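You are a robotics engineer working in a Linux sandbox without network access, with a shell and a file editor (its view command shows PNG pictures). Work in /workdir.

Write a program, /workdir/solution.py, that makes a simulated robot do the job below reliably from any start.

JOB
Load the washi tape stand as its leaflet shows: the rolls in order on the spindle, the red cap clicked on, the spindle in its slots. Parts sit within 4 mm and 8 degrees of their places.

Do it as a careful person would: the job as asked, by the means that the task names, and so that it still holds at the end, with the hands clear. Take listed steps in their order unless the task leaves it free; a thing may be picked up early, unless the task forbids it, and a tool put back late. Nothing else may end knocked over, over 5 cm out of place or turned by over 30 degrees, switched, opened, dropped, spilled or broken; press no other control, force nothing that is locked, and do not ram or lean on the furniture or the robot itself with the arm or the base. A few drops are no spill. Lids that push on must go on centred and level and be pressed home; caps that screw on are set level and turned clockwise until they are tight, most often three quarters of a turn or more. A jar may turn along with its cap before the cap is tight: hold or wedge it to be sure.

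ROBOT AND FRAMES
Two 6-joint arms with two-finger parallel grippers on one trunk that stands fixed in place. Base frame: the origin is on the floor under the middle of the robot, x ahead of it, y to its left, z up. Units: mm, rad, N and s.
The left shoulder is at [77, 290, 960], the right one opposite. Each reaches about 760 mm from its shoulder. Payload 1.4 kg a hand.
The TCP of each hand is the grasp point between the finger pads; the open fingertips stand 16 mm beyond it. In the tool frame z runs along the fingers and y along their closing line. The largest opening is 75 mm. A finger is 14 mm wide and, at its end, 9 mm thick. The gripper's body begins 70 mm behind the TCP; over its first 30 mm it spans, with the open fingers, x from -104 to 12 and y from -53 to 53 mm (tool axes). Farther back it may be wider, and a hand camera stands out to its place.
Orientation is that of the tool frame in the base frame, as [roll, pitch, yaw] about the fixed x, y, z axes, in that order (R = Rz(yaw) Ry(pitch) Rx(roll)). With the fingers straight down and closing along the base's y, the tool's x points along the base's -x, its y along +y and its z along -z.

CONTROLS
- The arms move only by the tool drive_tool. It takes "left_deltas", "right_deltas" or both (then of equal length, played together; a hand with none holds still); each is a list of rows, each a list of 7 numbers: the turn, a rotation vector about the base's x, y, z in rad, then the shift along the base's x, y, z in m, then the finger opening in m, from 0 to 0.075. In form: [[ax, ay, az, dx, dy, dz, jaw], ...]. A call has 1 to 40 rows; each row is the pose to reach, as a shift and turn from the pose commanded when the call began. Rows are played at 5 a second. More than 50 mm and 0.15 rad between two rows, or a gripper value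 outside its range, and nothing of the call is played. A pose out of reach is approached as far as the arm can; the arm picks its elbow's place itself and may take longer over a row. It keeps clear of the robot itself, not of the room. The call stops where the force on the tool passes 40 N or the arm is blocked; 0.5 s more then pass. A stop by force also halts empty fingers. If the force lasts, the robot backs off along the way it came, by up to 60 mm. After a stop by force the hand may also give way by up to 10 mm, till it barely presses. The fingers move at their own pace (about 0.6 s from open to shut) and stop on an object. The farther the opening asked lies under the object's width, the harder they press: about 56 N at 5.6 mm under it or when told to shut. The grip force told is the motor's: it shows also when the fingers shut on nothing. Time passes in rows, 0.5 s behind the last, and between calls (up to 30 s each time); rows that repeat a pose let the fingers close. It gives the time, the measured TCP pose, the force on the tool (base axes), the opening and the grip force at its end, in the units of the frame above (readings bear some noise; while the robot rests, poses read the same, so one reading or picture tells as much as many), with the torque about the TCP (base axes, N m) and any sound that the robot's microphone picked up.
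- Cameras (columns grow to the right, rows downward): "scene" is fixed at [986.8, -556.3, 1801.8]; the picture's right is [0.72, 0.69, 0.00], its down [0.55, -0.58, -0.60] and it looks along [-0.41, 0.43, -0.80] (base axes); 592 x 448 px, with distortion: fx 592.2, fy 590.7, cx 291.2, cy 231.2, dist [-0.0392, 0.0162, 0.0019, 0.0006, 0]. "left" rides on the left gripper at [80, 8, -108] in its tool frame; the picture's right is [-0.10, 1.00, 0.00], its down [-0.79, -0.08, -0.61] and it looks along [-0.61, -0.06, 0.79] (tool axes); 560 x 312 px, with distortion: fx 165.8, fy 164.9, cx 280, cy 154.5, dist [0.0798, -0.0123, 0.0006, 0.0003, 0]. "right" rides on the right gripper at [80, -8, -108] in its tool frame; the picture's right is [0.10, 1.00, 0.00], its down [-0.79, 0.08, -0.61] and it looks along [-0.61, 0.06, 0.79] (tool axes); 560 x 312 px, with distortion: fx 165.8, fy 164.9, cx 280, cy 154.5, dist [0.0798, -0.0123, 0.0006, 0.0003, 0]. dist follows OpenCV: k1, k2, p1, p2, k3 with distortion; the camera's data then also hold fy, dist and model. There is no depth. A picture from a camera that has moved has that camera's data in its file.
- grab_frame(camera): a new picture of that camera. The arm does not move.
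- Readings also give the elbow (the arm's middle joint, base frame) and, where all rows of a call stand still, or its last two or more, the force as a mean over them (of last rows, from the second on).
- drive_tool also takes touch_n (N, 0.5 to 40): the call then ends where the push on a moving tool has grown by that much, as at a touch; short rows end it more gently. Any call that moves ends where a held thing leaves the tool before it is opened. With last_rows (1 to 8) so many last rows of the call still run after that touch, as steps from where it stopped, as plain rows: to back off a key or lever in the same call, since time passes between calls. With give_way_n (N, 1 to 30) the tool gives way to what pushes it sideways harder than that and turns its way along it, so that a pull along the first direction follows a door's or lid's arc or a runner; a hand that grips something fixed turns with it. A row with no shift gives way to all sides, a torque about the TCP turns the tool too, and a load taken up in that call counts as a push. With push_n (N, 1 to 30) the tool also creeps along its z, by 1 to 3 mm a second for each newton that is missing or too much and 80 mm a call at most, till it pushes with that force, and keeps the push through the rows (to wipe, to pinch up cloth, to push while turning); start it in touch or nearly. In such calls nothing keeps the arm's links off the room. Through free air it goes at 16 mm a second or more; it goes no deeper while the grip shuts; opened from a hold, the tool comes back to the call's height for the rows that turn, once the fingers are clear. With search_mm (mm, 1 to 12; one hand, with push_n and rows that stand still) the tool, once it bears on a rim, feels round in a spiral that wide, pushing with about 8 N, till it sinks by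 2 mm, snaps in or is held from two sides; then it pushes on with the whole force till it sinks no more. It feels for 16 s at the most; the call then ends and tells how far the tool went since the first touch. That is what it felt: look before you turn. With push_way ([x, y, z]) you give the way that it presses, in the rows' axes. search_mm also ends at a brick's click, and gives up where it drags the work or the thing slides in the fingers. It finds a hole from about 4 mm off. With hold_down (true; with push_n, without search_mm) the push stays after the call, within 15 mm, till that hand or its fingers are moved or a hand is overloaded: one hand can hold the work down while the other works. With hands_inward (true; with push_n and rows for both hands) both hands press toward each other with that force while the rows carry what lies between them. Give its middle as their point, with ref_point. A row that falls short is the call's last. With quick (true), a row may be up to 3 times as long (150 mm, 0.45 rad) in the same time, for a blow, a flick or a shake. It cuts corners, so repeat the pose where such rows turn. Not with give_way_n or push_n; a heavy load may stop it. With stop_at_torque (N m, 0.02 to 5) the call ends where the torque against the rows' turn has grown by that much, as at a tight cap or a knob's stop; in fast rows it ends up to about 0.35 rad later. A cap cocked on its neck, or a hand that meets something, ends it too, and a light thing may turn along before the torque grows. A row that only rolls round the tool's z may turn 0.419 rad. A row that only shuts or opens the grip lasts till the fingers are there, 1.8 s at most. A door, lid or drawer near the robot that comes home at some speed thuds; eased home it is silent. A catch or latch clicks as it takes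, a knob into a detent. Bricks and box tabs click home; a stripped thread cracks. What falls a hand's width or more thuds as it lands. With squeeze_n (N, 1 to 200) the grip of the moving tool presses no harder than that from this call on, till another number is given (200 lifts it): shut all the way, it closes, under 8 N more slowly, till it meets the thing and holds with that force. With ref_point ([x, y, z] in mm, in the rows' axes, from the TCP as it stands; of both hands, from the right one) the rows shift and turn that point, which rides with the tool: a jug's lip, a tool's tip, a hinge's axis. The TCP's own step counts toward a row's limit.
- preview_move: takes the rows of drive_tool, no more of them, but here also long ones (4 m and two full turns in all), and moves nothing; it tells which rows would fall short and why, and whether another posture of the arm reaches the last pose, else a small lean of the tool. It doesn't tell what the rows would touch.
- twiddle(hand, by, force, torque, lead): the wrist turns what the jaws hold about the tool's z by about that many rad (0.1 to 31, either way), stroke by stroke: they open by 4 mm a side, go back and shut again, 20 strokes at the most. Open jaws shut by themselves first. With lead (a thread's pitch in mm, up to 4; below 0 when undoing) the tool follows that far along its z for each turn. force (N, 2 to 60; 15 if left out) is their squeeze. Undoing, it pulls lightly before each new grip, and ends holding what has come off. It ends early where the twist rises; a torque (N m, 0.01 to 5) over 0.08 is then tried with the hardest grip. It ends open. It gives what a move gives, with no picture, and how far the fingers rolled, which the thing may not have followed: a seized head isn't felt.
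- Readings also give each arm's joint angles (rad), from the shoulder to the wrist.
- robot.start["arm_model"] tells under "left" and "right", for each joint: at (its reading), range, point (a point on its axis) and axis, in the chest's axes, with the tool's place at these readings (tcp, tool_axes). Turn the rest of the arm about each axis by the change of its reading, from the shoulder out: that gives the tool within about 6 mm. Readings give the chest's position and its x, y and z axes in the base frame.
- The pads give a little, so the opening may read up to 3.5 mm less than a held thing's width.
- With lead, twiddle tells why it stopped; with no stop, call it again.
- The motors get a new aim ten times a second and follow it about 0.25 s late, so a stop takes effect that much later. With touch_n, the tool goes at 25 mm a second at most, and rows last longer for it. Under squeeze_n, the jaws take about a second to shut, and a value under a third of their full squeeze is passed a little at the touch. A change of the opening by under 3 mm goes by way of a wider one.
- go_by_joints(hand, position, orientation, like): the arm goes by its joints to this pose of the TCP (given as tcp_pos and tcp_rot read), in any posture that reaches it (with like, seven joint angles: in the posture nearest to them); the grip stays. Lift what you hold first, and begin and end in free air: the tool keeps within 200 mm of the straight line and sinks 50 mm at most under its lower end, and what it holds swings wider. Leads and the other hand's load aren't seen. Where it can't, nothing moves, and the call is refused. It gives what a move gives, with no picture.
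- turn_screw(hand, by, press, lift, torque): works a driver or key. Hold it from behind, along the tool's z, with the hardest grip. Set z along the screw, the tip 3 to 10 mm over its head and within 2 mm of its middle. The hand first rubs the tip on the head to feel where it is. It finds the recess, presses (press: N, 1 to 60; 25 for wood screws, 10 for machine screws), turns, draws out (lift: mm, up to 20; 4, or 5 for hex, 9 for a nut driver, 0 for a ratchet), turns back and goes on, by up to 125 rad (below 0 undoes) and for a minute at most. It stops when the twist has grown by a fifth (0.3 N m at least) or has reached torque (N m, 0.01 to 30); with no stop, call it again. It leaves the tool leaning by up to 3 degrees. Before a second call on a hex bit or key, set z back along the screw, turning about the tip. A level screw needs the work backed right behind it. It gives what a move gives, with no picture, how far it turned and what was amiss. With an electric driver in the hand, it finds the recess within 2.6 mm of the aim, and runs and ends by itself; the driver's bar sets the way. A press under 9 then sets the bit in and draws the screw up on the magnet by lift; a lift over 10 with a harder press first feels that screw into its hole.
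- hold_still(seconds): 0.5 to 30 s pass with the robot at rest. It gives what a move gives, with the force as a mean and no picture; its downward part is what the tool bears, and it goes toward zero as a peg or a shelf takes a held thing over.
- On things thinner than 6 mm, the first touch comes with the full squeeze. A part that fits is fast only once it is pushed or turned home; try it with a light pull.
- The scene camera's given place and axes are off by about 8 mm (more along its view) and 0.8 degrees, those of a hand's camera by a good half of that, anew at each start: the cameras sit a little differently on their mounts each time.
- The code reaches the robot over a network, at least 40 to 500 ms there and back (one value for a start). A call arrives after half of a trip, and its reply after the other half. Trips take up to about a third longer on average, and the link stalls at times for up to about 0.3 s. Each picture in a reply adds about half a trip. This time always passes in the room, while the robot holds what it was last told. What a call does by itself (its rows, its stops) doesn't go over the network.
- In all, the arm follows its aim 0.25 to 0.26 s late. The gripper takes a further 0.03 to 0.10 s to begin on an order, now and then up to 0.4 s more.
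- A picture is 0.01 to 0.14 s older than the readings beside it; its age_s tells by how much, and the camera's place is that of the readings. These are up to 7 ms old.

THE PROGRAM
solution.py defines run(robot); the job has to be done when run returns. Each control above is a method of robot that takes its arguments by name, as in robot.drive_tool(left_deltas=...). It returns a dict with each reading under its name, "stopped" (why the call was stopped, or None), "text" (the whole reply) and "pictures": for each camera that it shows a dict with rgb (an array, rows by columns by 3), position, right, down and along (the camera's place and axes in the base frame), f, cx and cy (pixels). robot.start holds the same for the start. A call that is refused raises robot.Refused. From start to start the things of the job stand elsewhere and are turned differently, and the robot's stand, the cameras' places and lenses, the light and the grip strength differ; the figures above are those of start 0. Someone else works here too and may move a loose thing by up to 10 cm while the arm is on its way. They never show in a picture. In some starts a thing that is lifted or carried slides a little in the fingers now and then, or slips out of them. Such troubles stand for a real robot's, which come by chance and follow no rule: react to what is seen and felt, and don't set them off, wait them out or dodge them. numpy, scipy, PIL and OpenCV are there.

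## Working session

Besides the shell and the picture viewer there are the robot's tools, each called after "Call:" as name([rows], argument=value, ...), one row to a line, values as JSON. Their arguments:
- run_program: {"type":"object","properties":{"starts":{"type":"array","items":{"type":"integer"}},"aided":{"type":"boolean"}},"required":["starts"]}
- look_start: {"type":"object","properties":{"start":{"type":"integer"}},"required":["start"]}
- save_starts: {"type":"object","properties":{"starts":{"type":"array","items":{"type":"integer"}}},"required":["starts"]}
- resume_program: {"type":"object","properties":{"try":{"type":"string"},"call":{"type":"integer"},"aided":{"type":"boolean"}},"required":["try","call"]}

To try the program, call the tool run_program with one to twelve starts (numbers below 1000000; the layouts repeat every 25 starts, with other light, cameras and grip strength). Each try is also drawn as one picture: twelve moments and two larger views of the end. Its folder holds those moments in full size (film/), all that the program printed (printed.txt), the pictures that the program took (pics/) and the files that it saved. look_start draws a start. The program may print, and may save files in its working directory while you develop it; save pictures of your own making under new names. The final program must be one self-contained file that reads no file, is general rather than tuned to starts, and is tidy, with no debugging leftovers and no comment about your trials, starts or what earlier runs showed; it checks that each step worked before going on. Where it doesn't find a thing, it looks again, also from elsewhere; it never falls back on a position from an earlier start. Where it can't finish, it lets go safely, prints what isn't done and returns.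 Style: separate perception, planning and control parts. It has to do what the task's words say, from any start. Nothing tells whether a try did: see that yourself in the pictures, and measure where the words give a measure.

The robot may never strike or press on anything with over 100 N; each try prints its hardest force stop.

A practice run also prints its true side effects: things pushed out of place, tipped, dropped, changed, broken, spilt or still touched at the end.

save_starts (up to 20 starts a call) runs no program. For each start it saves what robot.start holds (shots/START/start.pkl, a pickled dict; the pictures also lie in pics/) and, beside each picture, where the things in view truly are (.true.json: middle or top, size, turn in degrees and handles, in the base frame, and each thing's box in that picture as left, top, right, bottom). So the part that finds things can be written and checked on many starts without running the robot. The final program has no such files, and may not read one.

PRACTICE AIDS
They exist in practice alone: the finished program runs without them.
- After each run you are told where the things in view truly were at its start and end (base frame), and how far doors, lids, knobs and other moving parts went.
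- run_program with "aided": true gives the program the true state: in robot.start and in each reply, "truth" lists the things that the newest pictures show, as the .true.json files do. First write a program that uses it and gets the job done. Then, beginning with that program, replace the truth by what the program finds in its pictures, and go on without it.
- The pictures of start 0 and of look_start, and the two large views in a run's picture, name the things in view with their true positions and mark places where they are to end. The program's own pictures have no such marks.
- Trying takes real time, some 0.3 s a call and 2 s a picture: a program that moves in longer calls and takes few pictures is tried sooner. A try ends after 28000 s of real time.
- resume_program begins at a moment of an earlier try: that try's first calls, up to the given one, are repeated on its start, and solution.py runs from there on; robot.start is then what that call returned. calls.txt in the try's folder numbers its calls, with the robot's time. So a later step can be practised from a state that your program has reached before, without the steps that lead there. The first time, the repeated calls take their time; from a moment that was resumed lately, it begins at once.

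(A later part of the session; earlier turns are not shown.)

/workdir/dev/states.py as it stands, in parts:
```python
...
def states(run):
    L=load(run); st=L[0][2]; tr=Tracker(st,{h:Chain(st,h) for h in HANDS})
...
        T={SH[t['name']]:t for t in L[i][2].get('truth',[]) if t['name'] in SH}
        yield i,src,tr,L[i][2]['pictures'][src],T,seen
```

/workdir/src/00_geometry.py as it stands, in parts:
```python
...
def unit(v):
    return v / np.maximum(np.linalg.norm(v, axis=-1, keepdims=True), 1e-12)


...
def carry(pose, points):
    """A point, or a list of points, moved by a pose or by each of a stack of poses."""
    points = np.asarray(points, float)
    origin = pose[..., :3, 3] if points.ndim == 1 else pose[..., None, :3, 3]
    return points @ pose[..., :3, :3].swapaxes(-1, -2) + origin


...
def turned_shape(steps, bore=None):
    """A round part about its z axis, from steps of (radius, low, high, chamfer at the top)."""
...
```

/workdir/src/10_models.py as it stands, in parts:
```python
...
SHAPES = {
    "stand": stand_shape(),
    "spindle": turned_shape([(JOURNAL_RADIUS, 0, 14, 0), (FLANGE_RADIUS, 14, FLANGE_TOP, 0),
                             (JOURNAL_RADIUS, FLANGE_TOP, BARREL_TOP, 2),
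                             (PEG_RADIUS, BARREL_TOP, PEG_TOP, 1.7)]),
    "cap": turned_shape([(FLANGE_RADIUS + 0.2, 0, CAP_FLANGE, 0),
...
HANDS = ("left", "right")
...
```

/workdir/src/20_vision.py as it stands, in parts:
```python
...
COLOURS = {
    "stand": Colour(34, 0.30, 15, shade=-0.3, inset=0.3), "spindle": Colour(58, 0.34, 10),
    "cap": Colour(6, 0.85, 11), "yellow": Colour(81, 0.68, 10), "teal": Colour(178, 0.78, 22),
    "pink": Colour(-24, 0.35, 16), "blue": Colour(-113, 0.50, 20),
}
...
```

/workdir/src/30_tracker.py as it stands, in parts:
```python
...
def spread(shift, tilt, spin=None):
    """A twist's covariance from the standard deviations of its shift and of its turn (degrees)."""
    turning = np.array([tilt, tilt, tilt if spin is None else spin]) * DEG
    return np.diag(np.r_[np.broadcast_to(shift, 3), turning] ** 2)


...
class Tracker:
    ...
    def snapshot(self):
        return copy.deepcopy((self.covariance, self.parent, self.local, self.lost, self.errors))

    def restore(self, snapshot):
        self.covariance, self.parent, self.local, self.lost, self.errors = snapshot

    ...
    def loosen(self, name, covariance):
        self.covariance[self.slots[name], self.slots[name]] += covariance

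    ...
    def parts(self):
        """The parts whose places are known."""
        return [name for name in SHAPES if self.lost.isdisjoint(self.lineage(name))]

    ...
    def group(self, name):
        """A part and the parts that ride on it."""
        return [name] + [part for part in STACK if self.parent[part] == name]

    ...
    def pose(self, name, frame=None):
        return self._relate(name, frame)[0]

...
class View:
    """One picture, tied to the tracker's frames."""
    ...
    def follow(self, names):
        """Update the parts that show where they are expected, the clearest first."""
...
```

```bash
cd /workdir && cat src/50_control.py src/60_job.py
```

```text
# ======================================================================================
# Control
# ======================================================================================

class Setback(Exception):
    """A step did not go as planned."""

    gravity = 1


class Impasse(Setback):
    """No way was found to go on."""

    gravity = 8


class Stuck(Setback):
    """An arm did not get to a tool pose."""

    def __init__(self, hand, tool, why):
        super().__init__(f"the {hand} arm did not get there: {why}")
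        self.hand, self.tool = hand, tool


class Arm:
    """Moves one arm. Its joints are soft and stick, so each aim leads its goal by the lag
    that friction and load cause, and that lag is learnt as the arm moves."""

    STIFFNESS = np.array([80, 80, 80, 10, 10, 10]) * 1000.0
    FRICTION = np.array([0.007, 0.022, 0.019, 0.019, 0.013, 0.012])
    RUN_UP = np.array([0.016, 0.025, 0.025, 0.025, 0.025, 0.025])

    def __init__(self, robot, hand, tracker):
        self.robot, self.hand, self.tracker, self.chain = robot, hand, tracker, tracker.chains[hand]
        self.command, self.command_known = pose_from_reading(robot.start, hand), True
        self.jaw = FULL_OPENING
        self.friction, self.sag = self.FRICTION.copy(), np.zeros(6)
        self.weight = 0.0
        self.sounds = ""

    @property
    def joints(self):
        return self.tracker.joints[self.hand]

    @property
    def opening(self):
        return self.tracker.openings[self.hand]

    def tool(self):
        return self.tracker.pose(self.hand)

    def _note(self, reply):
        self.sounds += str(reply.get("heard", ""))
        for hand in HANDS:
            self.tracker.arm_moved(hand, pose_from_reading(reply, hand), reply[hand + "_gripper_width"])

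    def _send(self, poses):
        """Play tool poses as rows."""
        for first in range(0, len(poses), 40):
            part = poses[first:first + 40]
            rows = np.column_stack([rotvec_of(part[:, :3, :3] @ self.command[:3, :3].T),
                                    (part[:, :3, 3] - self.command[:3, 3]) / 1000,
                                    np.full(len(part), self.jaw / 1000)])
            try:
                reply = self.robot.drive_tool(**{self.hand + "_deltas": rows.tolist()})
            except self.robot.Refused as refusal:
                raise Stuck(self.hand, poses[-1], refusal) from refusal
            self._note(reply)
            self.command = part[-1]
            trouble = reply["stopped"] or next((key for key in reply if "out of reach" in key), None)
            if trouble:
                self.command, self.command_known = pose_from_reading(reply, self.hand), False
                raise Stuck(self.hand, poses[-1], trouble)

    def _play(self, aims):
        """Play joint aims, split where they lie too far apart for one row."""
        aims = np.clip(aims, self.chain.low + 0.005, self.chain.high - 0.005)
        poses, last = [], self.command
        for pose in self.chain.tool(aims):
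            twist = twist_between(last, pose)
            count = int(max(np.linalg.norm(twist[:3]) / 48, np.linalg.norm(twist[3:]) / 0.145)) + 1
            poses += [nudge(last, twist * (i + 1) / count) for i in range(count)]
            last = pose
        self._send(np.array(poses))

    def _bearing(self, path, push=0.0):
        """The aims that hold these postures against the load's weight and push down so hard."""
        lever = self.chain.tool_and_jacobian(path)[1][..., 2, :]
        return path + self.sag + lever * (self.weight - push) / self.STIFFNESS

    def _follow(self, path):
        """Run through postures (as read) and come to rest on the last."""
        steps = np.diff(np.vstack([self.joints, path]), axis=0)
        moving = np.abs(steps).sum(axis=0) > 0.003
        aims = self._bearing(path)
        led = aims + np.sign(steps) * moving * self.friction
        self._play(np.vstack([led, led[-1], aims[-1]]))

    def _learn(self, goal, directions):
        miss = np.clip(goal - self.joints, -0.02, 0.02)
        self.sag = np.clip(self.sag + 0.35 * miss * np.abs(directions), -0.04, 0.04)
        self.friction = np.clip(self.friction + 0.3 * miss * directions,
                                0.3 * self.FRICTION, 2.5 * self.FRICTION)

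    def _posture_for(self, tool, exact=True):
        joints, reached = self.chain.solve(tool, self.tracker.true_joints(self.hand))
        if exact and not np.all(reached):
            raise Stuck(self.hand, tool.reshape(-1, 4, 4)[-1], "it is out of reach")
        return joints - self.tracker.errors[self.hand]

    def travel(self, corners):
        """Go through free air by way of these true postures, easing in and out of each leg."""
        path = []
        corners = corners - self.tracker.errors[self.hand]
        for a, b in zip(corners, corners[1:]):
            twist = twist_between(*self.chain.tool(np.array([a, b])))
            count = 2 + int(max(np.linalg.norm(twist[:3]) / 26, np.abs(b - a).max() / 0.09))
            shares = np.arange(1, count + 1) / count
            path.append(a + np.outer((shares + (1 - np.cos(np.pi * shares)) / 2) / 2, b - a))
        self._follow(np.vstack(path))

    def glide(self, tool, step=6.0, exact=True):
        """Take the tool straight to a pose, so many mm a row."""
        start = self.tool()
        twist = twist_between(start, tool)
        count = 1 + int(max(np.linalg.norm(twist[:3]), 150 * np.linalg.norm(twist[3:])) / step)
        poses = np.array([nudge(start, twist * (i + 1) / count) for i in range(count)])
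        self._follow(self._posture_for(poses, exact))

    def rise(self, height, step=12.0):
        """Go straight up, or as nearly so as the arm can."""
        self.glide(shifted(self.tool(), height * UP), step, exact=False)

    def settle(self, tool, tolerance=0.8):
        """Come to rest on a pose exactly, with a run-up in the way that the joints will go on down."""
        goal = self._posture_for(tool)
        onward = np.linalg.solve(self.chain.tool_and_jacobian(goal)[1], np.r_[-UP, 0, 0, 0])
        directions = np.where(onward < -1e-4, -1, 1)
        for _ in range(3):
            leads = [-self.friction - self.RUN_UP] * 2 + [
                self.friction - share * self.RUN_UP for share in (1, 0.5, 0, 0)] + [0]
            self._play(np.array([self._bearing(goal) + directions * lead for lead in leads]))
            self._learn(goal, directions)
            if np.linalg.norm(self.tool()[:3, 3] - tool[:3, 3]) < tolerance:
                break

    def press(self, tool, force):
        """Push straight down with this force where the tool is to be at this pose."""
        goal = self._posture_for(tool)
        self._play(np.array([self._bearing(goal, share * force) for share in (0.7, 0.8, 0.9, 1, 1)]))

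    def set_jaw(self, opening):
        self.jaw = float(np.clip(opening, 0, FULL_OPENING))
        self._send(np.array([self.command] * 2))

    def pause(self, seconds):
        self._note(self.robot.hold_still(seconds=seconds))

    def anchor(self):
        """After a stop the commanded pose is uncertain: give it anew, in free air."""
        if not self.command_known:
            pose = self.chain.tool(self.joints)
            try:
                self._note(self.robot.go_by_joints(
                    hand=self.hand, position=pose[:3, 3].tolist(),
                    orientation=Rotation.from_matrix(pose[:3, :3]).as_euler("xyz").tolist()))
            except self.robot.Refused:
                return
            self.command, self.command_known = pose, True


# ======================================================================================
# The job
# ======================================================================================

class Handler:
    """The basic acts: looking, going, picking up and letting go, each one checked."""

    def __init__(self, robot):
        chains = {hand: Chain(robot.start, hand) for hand in HANDS}
        self.senses = Senses(robot, chains)
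        self.tracker = self.senses.tracker
        self.planner = Planner(self.tracker, self.senses.ground)
        self.arms = {hand: Arm(robot, hand, self.tracker) for hand in HANDS}

    # ---- looking

    def unseen(self, names, *sources):
        """Those of these parts that no new picture shows where they should be."""
        for cameras in (sources, ("scene",)):
            seen = self.senses.look(*cameras)
            if self.senses.displaced:
                raise Setback("the " + " and the ".join(sorted(self.senses.displaced)) + " moved")
            names = [name for name in names if seen.isdisjoint(self.tracker.group(name))]
            if not names or "scene" in cameras:
                return names

    def expect(self, names, *sources):
        for name in self.unseen(names, *sources):
            raise Setback(f"the {name} is not where it should be")

    def locate(self, *names):
        """See that these parts' places are known, looking from more and more sides."""
        views = [(hand, self.planner.parking(hand)) for hand in HANDS] + list(self.planner.lookouts())
        while not set(names) <= set(self.tracker.parts()):
            if not views:
                raise Impasse("can't find the " + " and the ".join(self.tracker.lost.intersection(names)))
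            hand, tool = views.pop(0)
            self.park(other_hand(hand))
            self.go(hand, tool)
            self.senses.survey()

    # ---- going

    def go(self, hand, tool):
        arm = self.arms[hand]
        arm.anchor()
        way = self.planner.way(hand, tool, max(arm.opening, arm.jaw))
        if way is None:
            raise Stuck(hand, tool, "it is out of reach")
        arm.travel(way)

    def park(self, hand):
        tool = self.planner.parking(hand)
        if np.linalg.norm(self.arms[hand].tool()[:3, 3] - tool[:3, 3]) > 40:
            self.go(hand, tool)

    def approach(self, name, move):
        """Bring the hand down onto a part, correcting its aim by what its camera shows."""
        hand, arm, planned = move.hand, self.arms[move.hand], self.tracker.pose(name)
        rise = self.planner.headroom(name, planned, move.tool)

        def aim():
            self.expect([name], hand)
            return aligned(move.tool, planned, self.tracker.pose(name))

        self.park(other_hand(hand))
        arm.jaw = move.grip.opening
        self.go(hand, shifted(move.tool, (rise + 15) * UP))
        arm.settle(shifted(aim(), rise * UP), 1.5)
        arm.glide(aim())
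        tool = aim()
        if np.linalg.norm((tool - arm.tool())[:3, 3]) > 3.5:
            arm.glide(tool, 3)

    def line_up(self, name, base, goal, height, tolerance):
        """Hold a part exactly so high over its goal, a pose on another part."""
        tracker, arm = self.tracker, self.arms[self.tracker.holder(name)]
        tracker.loosen(name, spread(2, 2))
        self.expect([name, base], arm.hand, "scene")
        tool = self.tool_for(name, base, goal, height)
        for attempt in range(5):
            arm.settle(tool, min(tolerance, 0.8))
            self.expect([name, base], arm.hand)
            tool = self.tool_for(name, base, goal, height)
            if np.linalg.norm((tool - arm.tool())[:2, 3]) < tolerance + 0.25 * attempt:
                return
        raise Stuck(arm.hand, tool, f"the {name} won't line up with the {base}")

    def tool_for(self, name, base, goal, height=0.0):
        """The tool's pose that puts a held part so high over a pose on another part."""
        tracker = self.tracker
        return aligned(tracker.pose(tracker.holder(name)), tracker.pose(name),
                       shifted(tracker.pose(base) @ goal, height * UP))

    def offset(self, name, base, goal):
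        """How far a part's middle is from where it would be at its goal, in the base's axes."""
        middle = (LOADED_LENGTH / 2 if name == "spindle" else SHAPES[name].middle[2]) * UP
        return carry(self.tracker.pose(name, base), middle) - carry(goal, middle)

    # ---- taking and leaving

    def pick(self, name, move):
        tracker, arm = self.tracker, self.arms[move.hand]
        self.approach(name, move)
        arm.set_jaw(0)
        if not -4.5 < arm.opening - move.grip.width < 2.5:
            raise Setback(f"the fingers did not close on the {name}")
        held = tracker.pose(name, arm.hand)
        pinch = carry(inverse(held), PAD)[2] * UP
        rotation = swing(held[:3, 2], unit(held[:3, 2] * (1, 0, 1))) @ held[:3, :3]
        centred = rigid(carry(held, pinch) * (1, 0, 1) - rotation @ pinch, rotation)
        tracker.put(name, arm.hand, centred, spread(2, 2))
        arm.weight = 0.2 * len(tracker.group(name))
        arm.rise(25, 8)
        tracker.unsettle_rolls(name)
        self.expect([name], arm.hand)

    def drag(self, name, move):
        tracker, arm = self.tracker, self.arms[move.hand]
        pull = (move.goal - tracker.pose(name))[:3, 3] * (1, 1, 0)
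        self.approach(name, move)
        goal = shifted(tracker.pose(name), pull)
        tracker.put(name, None, goal, spread_on_table(goal, 20, 0))
        arm.glide(shifted(arm.tool(), pull), 4)
        arm.glide(shifted(arm.tool(), -3 * unit(pull)), 4)
        arm.rise(35, 8)
        self.expect([name], arm.hand)

    def release(self, name, parent, local, doubt, rise):
        """Let a part go, draw the hand up, and see that the part stayed."""
        arm = self.arms[self.tracker.holder(name)]
        self.tracker.put(name, parent, local, doubt)
        arm.weight = 0.0
        arm.set_jaw(arm.opening + LET_GO)
        arm.rise(rise)
        if self.unseen([name], arm.hand):
            self.lost_hold_of(name)
            raise Setback(f"the {name} did not stay where it was put")

    def lost_hold_of(self, name):
        self.tracker.lose(name)
        self.senses.fallen.add(name)

    def set_down(self, name, move):
        arm = self.arms[move.hand]
        self.go(move.hand, shifted(move.tool, 35 * UP))
        self.expect([name], move.hand)
        arm.glide(self.tool_for(name, None, move.goal, -0.5), 4)
        self.release(name, None, move.goal, spread_on_table(move.goal, 4, 0),
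                     self.planner.headroom(name, move.goal, move.tool))

    def bring(self, name, base, goals, rise):
        """Get a part into a hand that can take it to one of these poses on another part, and
        carry it to so high over that. Returns the pose chosen."""
        acts = {"pick": self.pick, "drag": self.drag, "set down": self.set_down}
        for _ in range(10):
            origin = self.tracker.pose(base)
            move = self.planner.next_move(name, origin @ np.array(goals), rise)
            if not np.isfinite(move.cost):
                break
            if move.action == "deliver":
                self.park(other_hand(move.hand))
                self.go(move.hand, shifted(move.tool, (rise + 7) * UP))
                return inverse(origin) @ move.goal
            acts[move.action](name, move)
        raise Impasse(f"no way found to take the {name} to its place")

    def withdraw(self):
        """After a setback: find out what the hands hold, and lift them clear."""
        self.arms["left"].pause(1.5)
        for hand, arm in self.arms.items():
            load = self.tracker.load(hand)
            if load and arm.opening < 8:
                self.lost_hold_of(load)
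                arm.weight = 0.0
            if not self.tracker.load(hand) and arm.jaw == 0 and arm.opening > 3:
                arm.set_jaw(arm.opening + LET_GO)
            height = self.planner.clear_height(hand) - arm.tool()[2, 3]
            if height > 3:
                arm.rise(height)


class Job(Handler):
    """The leaflet's steps. After a setback the work goes on from whatever the cameras then show."""

    PATIENCE = 24

    def __init__(self, robot):
        super().__init__(robot)
        self.end_shifts = itertools.cycle((0, 1.8, -1.8))

    def run(self):
        patience, trouble = self.PATIENCE, None
        while patience > 0:
            try:
                if trouble:
                    self.recover(trouble)
                self.work()
                print("Done: the rolls and the cap are on the spindle, and it lies in the stand.")
                return
            except Setback as setback:
                print("Setback:", setback)
                patience, trouble = patience - setback.gravity, setback
        self.give_up()

    def recover(self, trouble):
        self.withdraw()
        if isinstance(trouble, Stuck) and not self.senses.fallen:
            self.planner.failures[trouble.hand].append(trouble.tool)
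        self.senses.survey()

    def steps_left(self):
        """The parts that aren't in their places yet, in the leaflet's order."""
        places = {**dict.fromkeys(STACK, "spindle"), "spindle": "stand"}
        return [name for name, place in places.items() if self.tracker.parent[name] != place]

    def work(self):
        while self.steps_left():
            name = self.steps_left()[0]
            self.locate(name, "stand" if name == "spindle" else "spindle")
            if name == "spindle":
                self.lay_in()
            elif name == "cap":
                self.fit_cap()
            else:
                self.thread(name)
        for hand in HANDS:
            self.park(hand)
        self.check_in_slots("scene")

    def thread(self, roll):
        """Lower a roll over the standing spindle. The first may be let slide the last bit."""
        tracker, seat = self.tracker, seat_height(roll)
        goals = [rigid((seat + drop) * UP) for drop in ((2, 10, 18) if seat < 30 else (2,))]
        goal = self.bring(roll, "spindle", goals, PEG_TOP + 15 - seat)
        arm, level = self.arms[tracker.holder(roll)], goal[2, 3]
        self.line_up(roll, "spindle", goal, PEG_TOP + 4 - level, 1.3)
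        arm.glide(self.tool_for(roll, "spindle", goal, BARREL_TOP - 10 - level), 4)
        self.expect([roll, "spindle"], arm.hand)
        core = tracker.pose(roll, "spindle")[:3, 3]
        if np.hypot(core[0], core[1]) > 5 or core[2] > BARREL_TOP - 3:
            raise Setback(f"the {roll} roll did not go over the spindle")
        arm.glide(self.tool_for(roll, "spindle", goal))
        tracker.loosen("spindle", spread_on_table(tracker.pose("spindle"), 2, 0))
        self.release(roll, "spindle", rigid(seat * UP), spread((1.5, 1.5, 0.5), 0.7), PEG_TOP + 25 - seat)

    def fit_cap(self):
        """Set the cap over the peg and press it till it snaps on."""
        goal = self.bring("cap", "spindle", [rigid(BARREL_TOP * UP)], PEG_TOP + 15 - BARREL_TOP)
        arm = self.arms[self.tracker.holder("cap")]
        self.line_up("cap", "spindle", goal, PEG_TOP + 4 - BARREL_TOP, 0.7)
        arm.glide(shifted(arm.tool(), (3 - self.offset("cap", "spindle", goal)[2]) * UP), 3)
        self.expect(["cap", "spindle"], arm.hand)
        *aside, above = self.offset("cap", "spindle", goal)
        if np.hypot(*aside) > 2.5 or above > 6.5:
            raise Setback("the cap did not go over the peg")
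        seated = shifted(arm.tool(), -above * UP)
        if not (self.press_home(arm, seated) or self.cap_holds(arm, seated)):
            raise Setback("the cap did not click on")
        self.tracker.loosen("spindle", spread_on_table(self.tracker.pose("spindle"), 2, 0))
        self.release("cap", "spindle", goal, spread(0.5, 1), 35)

    @staticmethod
    def press_home(arm, seated):
        """Press harder and harder. Tells whether the cap was heard to snap on."""
        arm.sounds = ""
        with contextlib.suppress(Stuck):
            for force in (8, 12, 16, 20, 23):
                arm.press(seated, force)
                if "snap" in arm.sounds:
                    break
        arm.press(seated, 0)
        return "snap" in arm.sounds

    def cap_holds(self, arm, seated):
        """Lift the cap a little and see whether the spindle comes along."""
        tracker, standing = self.tracker, self.tracker.pose("spindle")
        arm.rise(11, 4)
        tracker.loosen("spindle", spread((2, 2, 10), 2))
        self.senses.look(arm.hand, "scene")
        holds = tracker.pose("cap", "spindle")[2, 3] < BARREL_TOP + 4
        tracker.put("spindle", None, standing, spread_on_table(standing, 3, 0))
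        if holds:
            arm.glide(seated, 4)
        return holds

    def lay_in(self):
        """Lower the loaded spindle into the stand's slots, its flanges between the uprights.
        Each further try aims a little toward one end or the other."""
        goal = self.bring("spindle", "stand", SLOT_POSES, 53)
        arm = self.arms[self.tracker.holder("spindle")]
        self.tracker.unsettle_rolls("spindle")
        aim = goal @ rigid(next(self.end_shifts) * UP)
        self.line_up("spindle", "stand", aim, 42, 1.2)
        for height in (14, -1):
            arm.glide(self.tool_for("spindle", "stand", aim, height), 4)
            self.tracker.loosen("spindle", spread(2, 2))
            self.expect(["spindle", "stand"], arm.hand)
            along, across, above = self.offset("spindle", "stand", goal)
            if abs(along) > 5 or abs(across) > 5 or above > height + 7:
                raise Setback("the spindle did not go into the slots")
        self.tracker.unsettle_rolls("spindle")
        self.release("spindle", "stand", goal, spread(3, 3), 60)
        self.check_in_slots(arm.hand, "scene")

    def check_in_slots(self, *sources):
        if self.unseen(["spindle"], *sources):
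            self.lost_hold_of("spindle")
            raise Setback("the spindle is gone from the stand")
        along, across, above = self.offset("spindle", "stand", SLOT_POSES[0])
        slant = np.arccos(abs(self.tracker.pose("spindle", "stand")[0, 2]))
        if np.hypot(across, above) > 4 or slant > 5 * DEG:
            self.tracker.detach("spindle", spread(3, 3))
            raise Setback("the spindle does not lie in both slots")

    def give_up(self):
        """Put down whatever is held, clear the hands, and say what is left to do."""
        with contextlib.suppress(Setback):
            self.withdraw()
        for hand in HANDS:
            with contextlib.suppress(Setback):
                self.put_away(hand)
            with contextlib.suppress(Setback):
                self.park(hand)
        print("Not done:", ", ".join("the spindle into the stand" if name == "spindle" else
                                     f"the {name} onto the spindle" for name in self.steps_left()))

    def put_away(self, hand):
        load = self.tracker.load(hand)
        if load:
            move = self.planner.set_down(load, self.planner.spots(load))
            if np.isfinite(move.cost):
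                self.set_down(load, move)


def run(robot):
    Job(robot).run()
```

```bash
cd /workdir && ls dev && cat dev/wrap.py && cat build.sh
```

```text
a.png
a.txt
b.png
b.txt
calib0.py
calib1.py
calib2.py
calib3.py
calib4.py
calib5.py
coarse.pkl
col.py
edit.py
err1.py
err2.py
err3.py
exp_base.py
fine.pkl
fing0.py
fing1.py
kin.py
lib.py
m0.png
m12.png
m18.png
m6.png
mont2.py
montage.py
replay.py
runlog.py
shapes_dev.py
show.py
states.py
t_basis.py
t_bias.py
t_err.py
t_land.py
t_model.py
t_plan.py
t_probe.py
t_search.py
t_stiff.py
t_stock.py
t_track.py
truth.py
wrap.py
z.png


# ---- DEV WRAPPER (not part of the final program)
import pickle as _pk, time as _tm, traceback as _tb
np.set_printoptions(suppress=True, linewidth=200, precision=1)
_SH={'tape stand':'stand','tape spindle':'spindle','yellow washi tape roll':'yellow','teal washi tape roll':'teal','pink washi tape roll':'pink','blue washi tape roll':'blue','spindle cap':'cap'}
_LOG=[]; _TR=[]; _G={}
def _t(*a): _TR.append(f"[{len(_LOG)-1}] "+' '.join(str(x) for x in a))
def _pack(o):
    o=dict(o); o['pictures']={c:{**p,'rgb':cv2.imencode('.png',np.asarray(p['rgb']))[1]} for c,p in (o.get('pictures') or {}).items()}; return o
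class _Robot:
    def __init__(s,r): s.r=r; s.start=r.start; s.Refused=r.Refused; _LOG.append(('start',{},_pack(r.start)))
    def __getattr__(s,n):
        def f(**k):
            o=getattr(s.r,n)(**k); _LOG.append((n,k,_pack(o))); _G['last']=o
            if 'left_force' in o: _G['arm']=o
            odd={a:b for a,b in o.items() if not(a.startswith(('left_','right_','chest','left joints','right joints')) or a in('t','text','pictures','truth','stopped','taken','stops so far') or a.startswith('stopped in'))}
            if odd or o.get('stopped'): _t('   ODD',n,o.get('stopped'),odd)
            return o
        return f
def _wrap(cls,name,before=None,after=None):
    if not hasattr(cls,name): return
    f=getattr(cls,name)
    def g(self,*a,**k):
        if before: before(self,*a,**k)
        r=f(self,*a,**k)
        if after: after(self,r,*a,**k)
        return r
    setattr(cls,name,g)
def _miss(arm,tool):
    now=arm.tool(); return f"miss {now[:3,3]-tool[:3,3]} {np.degrees(rotvec_of(now[:3,:3]@tool[:3,:3].T))} F {_G['arm'].get(arm.hand+'_force')}"
_ST=[]
def _follow(v,r):
    _ST.append((max(j for j in range(len(_LOG)) if v.source in _LOG[j][2]['pictures']),v.source,v.tracker.snapshot(),dict(v.tracker.joints),dict(v.tracker.openings),set(v.seen)))
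    tr=v.tracker; s=' '.join(f"{n[:2]}{m.quality*100:.0f}"+('' if n in v.seen else f'!{m.in_view:.1f}') for n,m in v.matches.items() if m.in_view>.05)
    if not s: return
    T={_SH[t['name']]:t for t in _G.get('last',{}).get('truth',[]) or [] if t['name'] in _SH}
    held=[n for n in tr.parts() if tr.parent[n] in HANDS]
    for n in held:
        b='stand' if n=='spindle' else 'spindle'
        if b not in tr.parts(): continue
        mid=lambda k: carry(tr.pose(k),[0,0,SHAPES[k].middle[2]])
        s+=f" | {n}-{b} {mid(n)-mid(b)} tilt {np.degrees(angle_between(tr.pose(n)[:3,2],UP)):.0f} grip {Grip(tr.pose(tr.holder(n),n),0).tilt:.0f} {tr.pose(n,tr.holder(n))[:3,3].round()}"
        if n in T and b in T: s+=f" TRUE {np.array(T[n]['centre'])-T[b]['centre']} tilt {T[n].get('tilt')}/{T[b].get('tilt')}"
    _t('  look',v.camera[:5],s)
def _state(se,r,*a):
    tr=se.tracker; _t('SURVEY',' '.join(f"{n[:2]}{tuple(int(x) for x in carry(tr.pose(n),SHAPES[n].middle))}"+('' if tr.is_upright(n) else f'/{np.degrees(angle_between(tr.pose(n)[:3,2],UP)):.0f}') for n in tr.parts() if tr.parent[n] is None),'lost',tr.lost or '')
_wrap(View,'follow_all',after=_follow)
_wrap(View,'_retry',after=lambda v,r,f,*a,**k:_t('  retry',f,sorted(v.seen)))
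_wrap(Senses,'survey',after=_state)
_wrap(Senses,'_find',after=lambda se,r,n,v,tumbled:len(_LOG)>1 and _t('  find',n,'tumbled' if tumbled else '',r,se.tracker.pose(n)[:3,3].round()))
_wrap(Arm,'settle',after=lambda a,r,tool,*x,**k:_t('  settle',_miss(a,tool)))
_wrap(Arm,'glide',after=lambda a,r,tool,*x,**k:_t('  glide',_miss(a,tool)))
_wrap(Arm,'press',after=lambda a,r,tool,f,*x,**k:_t('  press',f,_miss(a,tool),a.sounds))
_wrap(Arm,'travel',after=lambda a,r,c:_t('  travel',a.hand,len(c),a.tool()[:3,3].round(),_miss(a,a.chain.tool(c[-1]))))
_wrap(Arm,'set_jaw',after=lambda a,r,o:_t('  jaw',round(o),a.opening))
_wrap(Planner,'next_move',after=lambda p,m,n,*a,**k:_t('PLAN',n,m.action,f'{m.cost:.1f}',m.hand,m.grip and round(m.grip.tilt),p.tracker.pose(n)[:3,3].round(),'' if m.goal is None else m.goal[:3,3].round()))
_wrap(Setback,'__init__',after=lambda s,r,*a:_t('SETBACK',*a))
_real_run=run
def run(robot):
    t0=_tm.time(); c0=_tm.process_time()
    try: _real_run(_Robot(robot))
    except Exception as e:
        _t(_tb.format_exc()); print('EXC',repr(e),_tb.format_exc()[-300:])
    finally:
        print('calls',len(_LOG),'pics',sum(n=='grab_frame' for n,_,_ in _LOG),'real %.0f cpu %.0f'%(_tm.time()-t0,_tm.process_time()-c0),'t',max(o.get('t',0) for _,_,o in _LOG))
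        open('trace.txt','w').write('\n'.join(_TR)+'\n'); _pk.dump(_LOG,open('log.pkl','wb')); _pk.dump([(a,b,(c[0].astype('f4'),*c[1:]),*d) for a,b,c,*d in _ST],open('states.pkl','wb'))
#!/bin/sh
# ./build.sh dev  -> with logging wrapper ; ./build.sh -> clean final program
cd /workdir && cat src/*.py > solution.py
[ "$1" = dev ] && cat dev/wrap.py >> solution.py
python3 -c "compile(open('solution.py').read(),'s','exec')" && wc -l solution.py
```

```bash
cd /workdir && for f in t_err.py replay.py states.py runlog.py show.py lib.py edit.py t_plan.py t_stock.py; do echo "#### $f"; cat dev/$f; done; ls runs | tail -20
```

```text
#### t_err.py
from states import *
for run in sys.argv[1:]:
  R={}
  for i,src,tr,pic,T,seen in states(run):
    mid=lambda k: carry(tr.pose(k),SHAPES[k].middle)
    for n in SHAPES:
        h=tr.parent[n]; b='stand' if n=='spindle' else 'spindle'
        if h not in HANDS or src!=h or n not in T or b not in T or b not in tr.parts(): continue
        d=mid(n)-mid(b)
        if np.hypot(*d[:2])>12 or d[2]<45: continue
        e=d-np.array(T[n]['centre'])+T[b]['centre']
        ax=unit((tr.pose(n)[:3,2] if n=='spindle' else mid(n)-tr.pose(h+' camera')[:3,3])*(1,1,0))
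        k=n[:2]
        if n=='spindle':
            c=tr.pose(h+' camera','spindle')[:3,3]; k+=f"(cam{c[2]:.0f})"; k=next((q for q in R if q[:2]=='sp'),k)
        R.setdefault(k,[]).append((e@ax,e@np.cross(UP,ax),e[2]))
  print(run[4:],' '.join(f"{k}{np.mean(v,0).round(1).tolist()}".replace(' ','') for k,v in R.items()))
#### replay.py
# replays a logged run through the solution.py of that run; dumps tracker state before each look
from runlog import *
import copy, re
run=sys.argv[1]; L=load(run)
src=open(glob.glob(f'/workdir/runs/{run}/solution.py')[0]).read().split('# ---- DEV WRAPPER')[0]
G={'__name__':'__main__'}; exec(compile(src,'s','exec'),G)
class Fake:
    start=L[0][2]; i=0
    class Refused(Exception): pass
    def __getattr__(s,n):
        def f(**k):
            s.i+=1; assert L[s.i][0]==n,(s.i,n,L[s.i][0]); return L[s.i][2]
        return f
R=Fake(); out=[]; f0=G['View'].follow_all
def fa(v):
    f0(v); tr=v.tracker
    i=max(j for j in range(R.i+1) if v.source in L[j][2]['pictures'])
    out.append((i,v.source,tr.snapshot(),dict(tr.joints),dict(tr.openings),set(v.seen)))
G['View'].follow_all=fa
try: G['run'](R)
except (AssertionError,IndexError) as e: print('diverged',e)
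pickle.dump(out,open(f'/tmp/states_{run}.pkl','wb')); print(len(out))
#### states.py
from runlog import *
def states(run):
    L=load(run); st=L[0][2]; tr=Tracker(st,{h:Chain(st,h) for h in HANDS})
    for i,src,snap,joints,openings,seen in pickle.load(open((glob.glob(f'/workdir/runs/{run}/states.pkl')+[f'/tmp/states_{run}.pkl'])[0],'rb')):
        tr.restore((snap[0].astype(float),*snap[1:])); tr.joints,tr.openings=joints,openings
        T={SH[t['name']]:t for t in L[i][2].get('truth',[]) if t['name'] in SH}
        yield i,src,tr,L[i][2]['pictures'][src],T,seen
#### runlog.py
from lib import *
def load(run):
    L=pickle.load(open(glob.glob(f'/workdir/runs/{run}/log.pkl')[0],'rb'))
    for n,k,o in L:
        for p in o['pictures'].values(): p['rgb']=cv2.imdecode(p['rgb'],1)
    return L
def moves(L):
    """yield (index, hand, q before, aims, q after)"""
    st=L[0][2]; ch={h:Chain(st,h) for h in HANDS}; cmd={h:pose_from_reading(st,h) for h in HANDS}; q={h:ch[h].rest for h in HANDS}
    for i,(n,k,o) in enumerate(L):
        if n!='drive_tool': continue
        for h in HANDS:
            if h+'_deltas' not in k: continue
            r=np.array(k[h+'_deltas']); P=rigid(cmd[h][:3,3]+r[:,3:6]*1000,Rotation.from_rotvec(r[:,:3]).as_matrix()@cmd[h][:3,:3]); cmd[h]=P[-1]
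            aims=ch[h].solve(P)[0]; after=ch[h].solve(pose_from_reading(o,h),aims[-1])[0]
            yield i,h,q[h],aims,after,o; q[h]=after
#### show.py
# show.py run out.png scale idx[:x0,y0,x1,y1] ...
from runlog import *
L=load(sys.argv[1]); sc=float(sys.argv[3]); ims=[]
for a in sys.argv[4:]:
    i,_,box=a.partition(':'); p=list(L[int(i)][2]['pictures'].values())[0]; im=p['rgb'][...,::-1]
    if box: x0,y0,x1,y1=map(int,box.split(',')); im=im[y0:y1,x0:x1]
    im=np.clip(im*(130/np.percentile(im,80)),0,255).astype(np.uint8)
    ims.append(cv2.resize(im,None,fx=sc,fy=sc,interpolation=cv2.INTER_CUBIC))
h=max(i.shape[0] for i in ims); ims=[cv2.copyMakeBorder(i,0,h-i.shape[0],0,4,0) for i in ims]
cv2.imwrite(sys.argv[2],np.hstack(ims))
#### lib.py
import os
os.environ['OMP_NUM_THREADS']=os.environ['OPENBLAS_NUM_THREADS']='1'
import glob,pickle,sys,time
for _f in sorted(glob.glob('/workdir/src/*.py')): exec(compile(open(_f).read(),_f,'exec'))
from truth import truth,start,SH
np.set_printoptions(suppress=True,linewidth=170,precision=2)
#### edit.py
def sub(p,*pairs):
    p='/workdir/'+p; s=open(p).read()
    for a,b in pairs:
        assert s.count(a)==1,(p,a,s.count(a)); s=s.replace(a,b)
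    open(p,'w').write(s)
#### t_plan.py
from lib import *
import os
class R: pass
def senses(s):
    f=f'/tmp/senses{s}.pkl'
    if not os.path.exists(f):
        r=R(); r.start=st=start(s); S=Senses(r,{h:Chain(st,h) for h in HANDS}); pickle.dump((S.tracker,S.ground),open(f,'wb'))
    return pickle.load(open(f,'rb'))
def bring(P,n,goals,rise):
    tr=P.tracker; o=''
    for i in range(7):
        m=P.next_move(n,goals,rise)
        if not np.isfinite(m.cost): return o+' FAIL',False
        if i==0: o+=f"{m.cost:.1f}"
        if m.action=='pick': tr.put(n,m.hand,inverse(m.grip.tool),spread(1,1)); o+=f"{m.hand[0]}{m.grip.tilt:.0f}"
        elif m.action in('drag','set down'): tr.put(n,None,m.goal,spread(1,1)); o+='/'+m.action.upper()+'/'
        else: return o,True
    return o+' LOOP',False
def whole(P):
    tr=P.tracker; o=''
    for n in STACK:
        h=seat_height(n); goals=[shifted(tr.pose('spindle'),(h+d)*UP) for d in ((2,) if h>30 else (2,10,18))]
        o+=f" {n[:2]} "+bring(P,n,goals,PEG_TOP+15-h)[0]
        tr.put(n,'spindle',rigid(h*UP),spread(1,1))
    return o+' | '+bring(P,'spindle',tr.pose('stand')@np.array(SLOT_POSES),53)[0]
if __name__=='__main__':
  for s in map(int,sys.argv[1:]):
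    tr,g=senses(s); t0=time.time()
    print(s,whole(Planner(tr,g)),'%.0fs'%(time.time()-t0),flush=True)
#### t_stock.py
from lib import *
class R: pass
for s in map(int,sys.argv[1:]):
    r=R(); r.start=st=start(s); T=truth(s); t0=time.time()
    S=Senses(r,{h:Chain(st,h) for h in HANDS}); tr=S.tracker
    e=np.array([tr.pose(n)[:2,3]-T[n]['centre'][:2] for n in tr.parts()])
    print(s,len(tr.parts()),'err %.1f'%np.abs(e).max(),'%.1fs'%(time.time()-t0),[n for n in tr.parts() if not tr.is_upright(n)],flush=True)
    pickle.dump((S.tracker,S.ground),open(f'/tmp/senses{s}.pkl','wb'))
011_start7
012_start23
013_start0
014_start23
015_start23
016_start23
017_start0
017_start23
018_start7
018_start9
019_start1
019_start10
019_start11
019_start14
019_start2
019_start20
019_start4
019_start5
019_start6
019_start8
```

```bash
cd /workdir/dev && cat > t_cap.py <<'EOF'
from states import *
import copy
def capshape(a,b,f,h): return turned_shape([(20+a,0,f,0),(14+b,f,h,0)])
MODELS={'cur':(capshape(.2,.15,4,18),0),'old':(capshape(-.2,-.1,3.5,17.5),0),'t+.3':(capshape(0,0,4,18),.3),'t0':(capshape(0,0,4,18),0),'t-.5':(capshape(0,0,4,18),-.5)}
for run in sys.argv[1:]:
  R={}; cnt={}
  for i,src,tr,pic,T,seen in states(run):
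    mid=lambda k: carry(tr.pose(k),SHAPES[k].middle)
    for n in ('cap','spindle'):
        h=tr.parent[n]; b='stand' if n=='spindle' else 'spindle'
        if h not in HANDS or src!=h or n not in T or b not in T or b not in tr.parts(): continue
        d=mid(n)-mid(b)
        if np.hypot(*d[:2])>12 or d[2]<45 or cnt.get(n,0)>=2: continue
        cnt[n]=cnt.get(n,0)+1
        snap=tr.snapshot()
        for k,(sh,ins) in MODELS.items():
            SHAPES['cap']=sh; COLOURS['cap'].inset=ins; tr.restore(copy.deepcopy(snap))
            v=View(tr,src,pic)
            for _ in range(3):
                tr.loosen(n,spread(3,2)); v.follow(tr.group(n))
            e=mid(n)-mid(b)-np.array(T[n]['centre'])+T[b]['centre']
            ax=unit((tr.pose(n)[:3,2] if n=='spindle' else mid(n)-tr.pose(h+' camera')[:3,3])*(1,1,0))
            R.setdefault(n,{}).setdefault(k,[]).append((e@ax,e[2]))
        tr.restore(snap)
        R[n]['cam']=[tr.pose(h+' camera',n)[[2,2],3]]
  for n in R: print(run[4:],n,' '.join(f"{k}{np.mean(v,0).round(1).tolist()}".replace(' ','') for k,v in R[n].items()),flush=True)
EOF
(python3 t_cap.py 019_start1 019_start2 019_start4 019_start5 019_start6 > /tmp/a.txt &  python3 t_cap.py 019_start8 019_start10 019_start11 019_start14 018_start7 018_start9 > /tmp/b.txt; wait); cat /tmp/a.txt /tmp/b.txt | sort -k2,2
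```

```text
start1 cap cur[0.3,-1.5] old[-1.6,0.6] t+.3[-1.8,1.0] t0[-0.5,-0.6] t-.5[1.7,-3.4] cam[127.4,127.4]
start10 cap cur[2.4,-2.2] old[0.3,-0.3] t+.3[0.3,-0.2] t0[1.6,-1.4] t-.5[3.6,-3.4] cam[101.3,101.3]
start11 cap cur[2.7,-2.6] old[0.2,-0.7] t+.3[0.3,-0.6] t0[1.7,-1.9] t-.5[4.3,-4.0] cam[100.9,100.9]
start14 cap cur[3.1,-2.4] old[0.3,-0.9] t+.3[0.2,-0.8] t0[2.0,-1.8] t-.5[5.0,-3.5] cam[80.3,80.3]
start2 cap cur[2.3,-2.5] old[-0.1,-0.7] t+.3[-0.1,-0.6] t0[1.3,-1.8] t-.5[3.8,-3.9] cam[99.2,99.2]
start4 cap cur[3.8,-2.8] old[1.4,-1.6] t+.3[1.3,-1.5] t0[2.8,-2.3] t-.5[5.5,-3.7] cam[73.6,73.6]
start5 cap cur[3.5,-3.1] old[1.0,-1.2] t+.3[1.2,-1.2] t0[2.6,-2.4] t-.5[5.0,-4.3] cam[96.3,96.3]
start6 cap cur[1.2,-1.9] old[-1.0,0.3] t+.3[-1.0,0.4] t0[0.3,-1.0] t-.5[2.6,-3.5] cam[112.7,112.7]
start7 cap cur[2.6,-1.8] old[0.1,-0.1] t+.3[0.0,0.1] t0[1.5,-1.1] t-.5[4.2,-3.1] cam[94.6,94.6]
start8 cap cur[2.4,-1.6] old[1.3,-1.0] t+.3[1.2,-0.8] t0[2.4,-2.1] t-.5[2.7,-1.3] cam[111.8,111.8]
start9 cap cur[1.1,-1.6] old[-1.2,0.4] t+.3[-1.2,0.5] t0[0.2,-0.8] t-.5[2.6,-3.1] cam[112.5,112.5]
start1 spindle cur[0.5,2.3] old[2.3,2.4] t+.3[2.1,2.5] t0[1.3,2.4] t-.5[-0.4,1.9] cam[227.2,227.2]
start10 spindle cur[1.7,2.4] old[4.3,2.2] t+.3[3.7,2.3] t0[2.6,2.4] t-.5[0.9,2.4] cam[213.0,213.0]
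start11 spindle cur[0.4,-0.3] old[2.0,-0.3] t+.3[1.6,-0.2] t0[1.0,-0.3] t-.5[0.1,-0.4] cam[194.4,194.4]
start14 spindle cur[1.0,0.8] old[3.0,0.9] t+.3[2.8,1.2] t0[1.8,0.9] t-.5[-0.2,0.3] cam[222.9,222.9]
start2 spindle cur[-0.7,-0.4] old[-0.5,0.1] t+.3[-0.6,-0.1] t0[-0.6,-0.3] t-.5[-0.7,-0.5] cam[42.4,42.4]
start4 spindle cur[0.3,-0.6] old[1.8,-0.7] t+.3[1.4,-0.6] t0[0.9,-0.8] t-.5[-0.0,-0.8] cam[192.7,192.7]
start5 spindle cur[1.3,-1.2] old[2.7,-1.1] t+.3[2.4,-0.9] t0[1.9,-1.1] t-.5[1.1,-1.3] cam[183.5,183.5]
start6 spindle cur[1.3,5.3] old[4.2,5.7] t+.3[3.8,5.6] t0[2.5,5.5] t-.5[0.2,5.2] cam[222.8,222.8]
start7 spindle cur[1.7,-0.5] old[3.2,-0.4] t+.3[2.8,-0.3] t0[2.3,-0.4] t-.5[1.5,-0.7] cam[190.4,190.4]
start8 spindle cur[0.0,0.2] old[1.6,0.2] t+.3[1.3,0.3] t0[0.7,0.2] t-.5[-0.3,0.1] cam[193.8,193.8]
start9 spindle cur[2.1,1.5] old[3.7,1.6] t+.3[3.3,1.7] t0[2.7,1.6] t-.5[1.7,1.5] cam[195.9,195.9]
```

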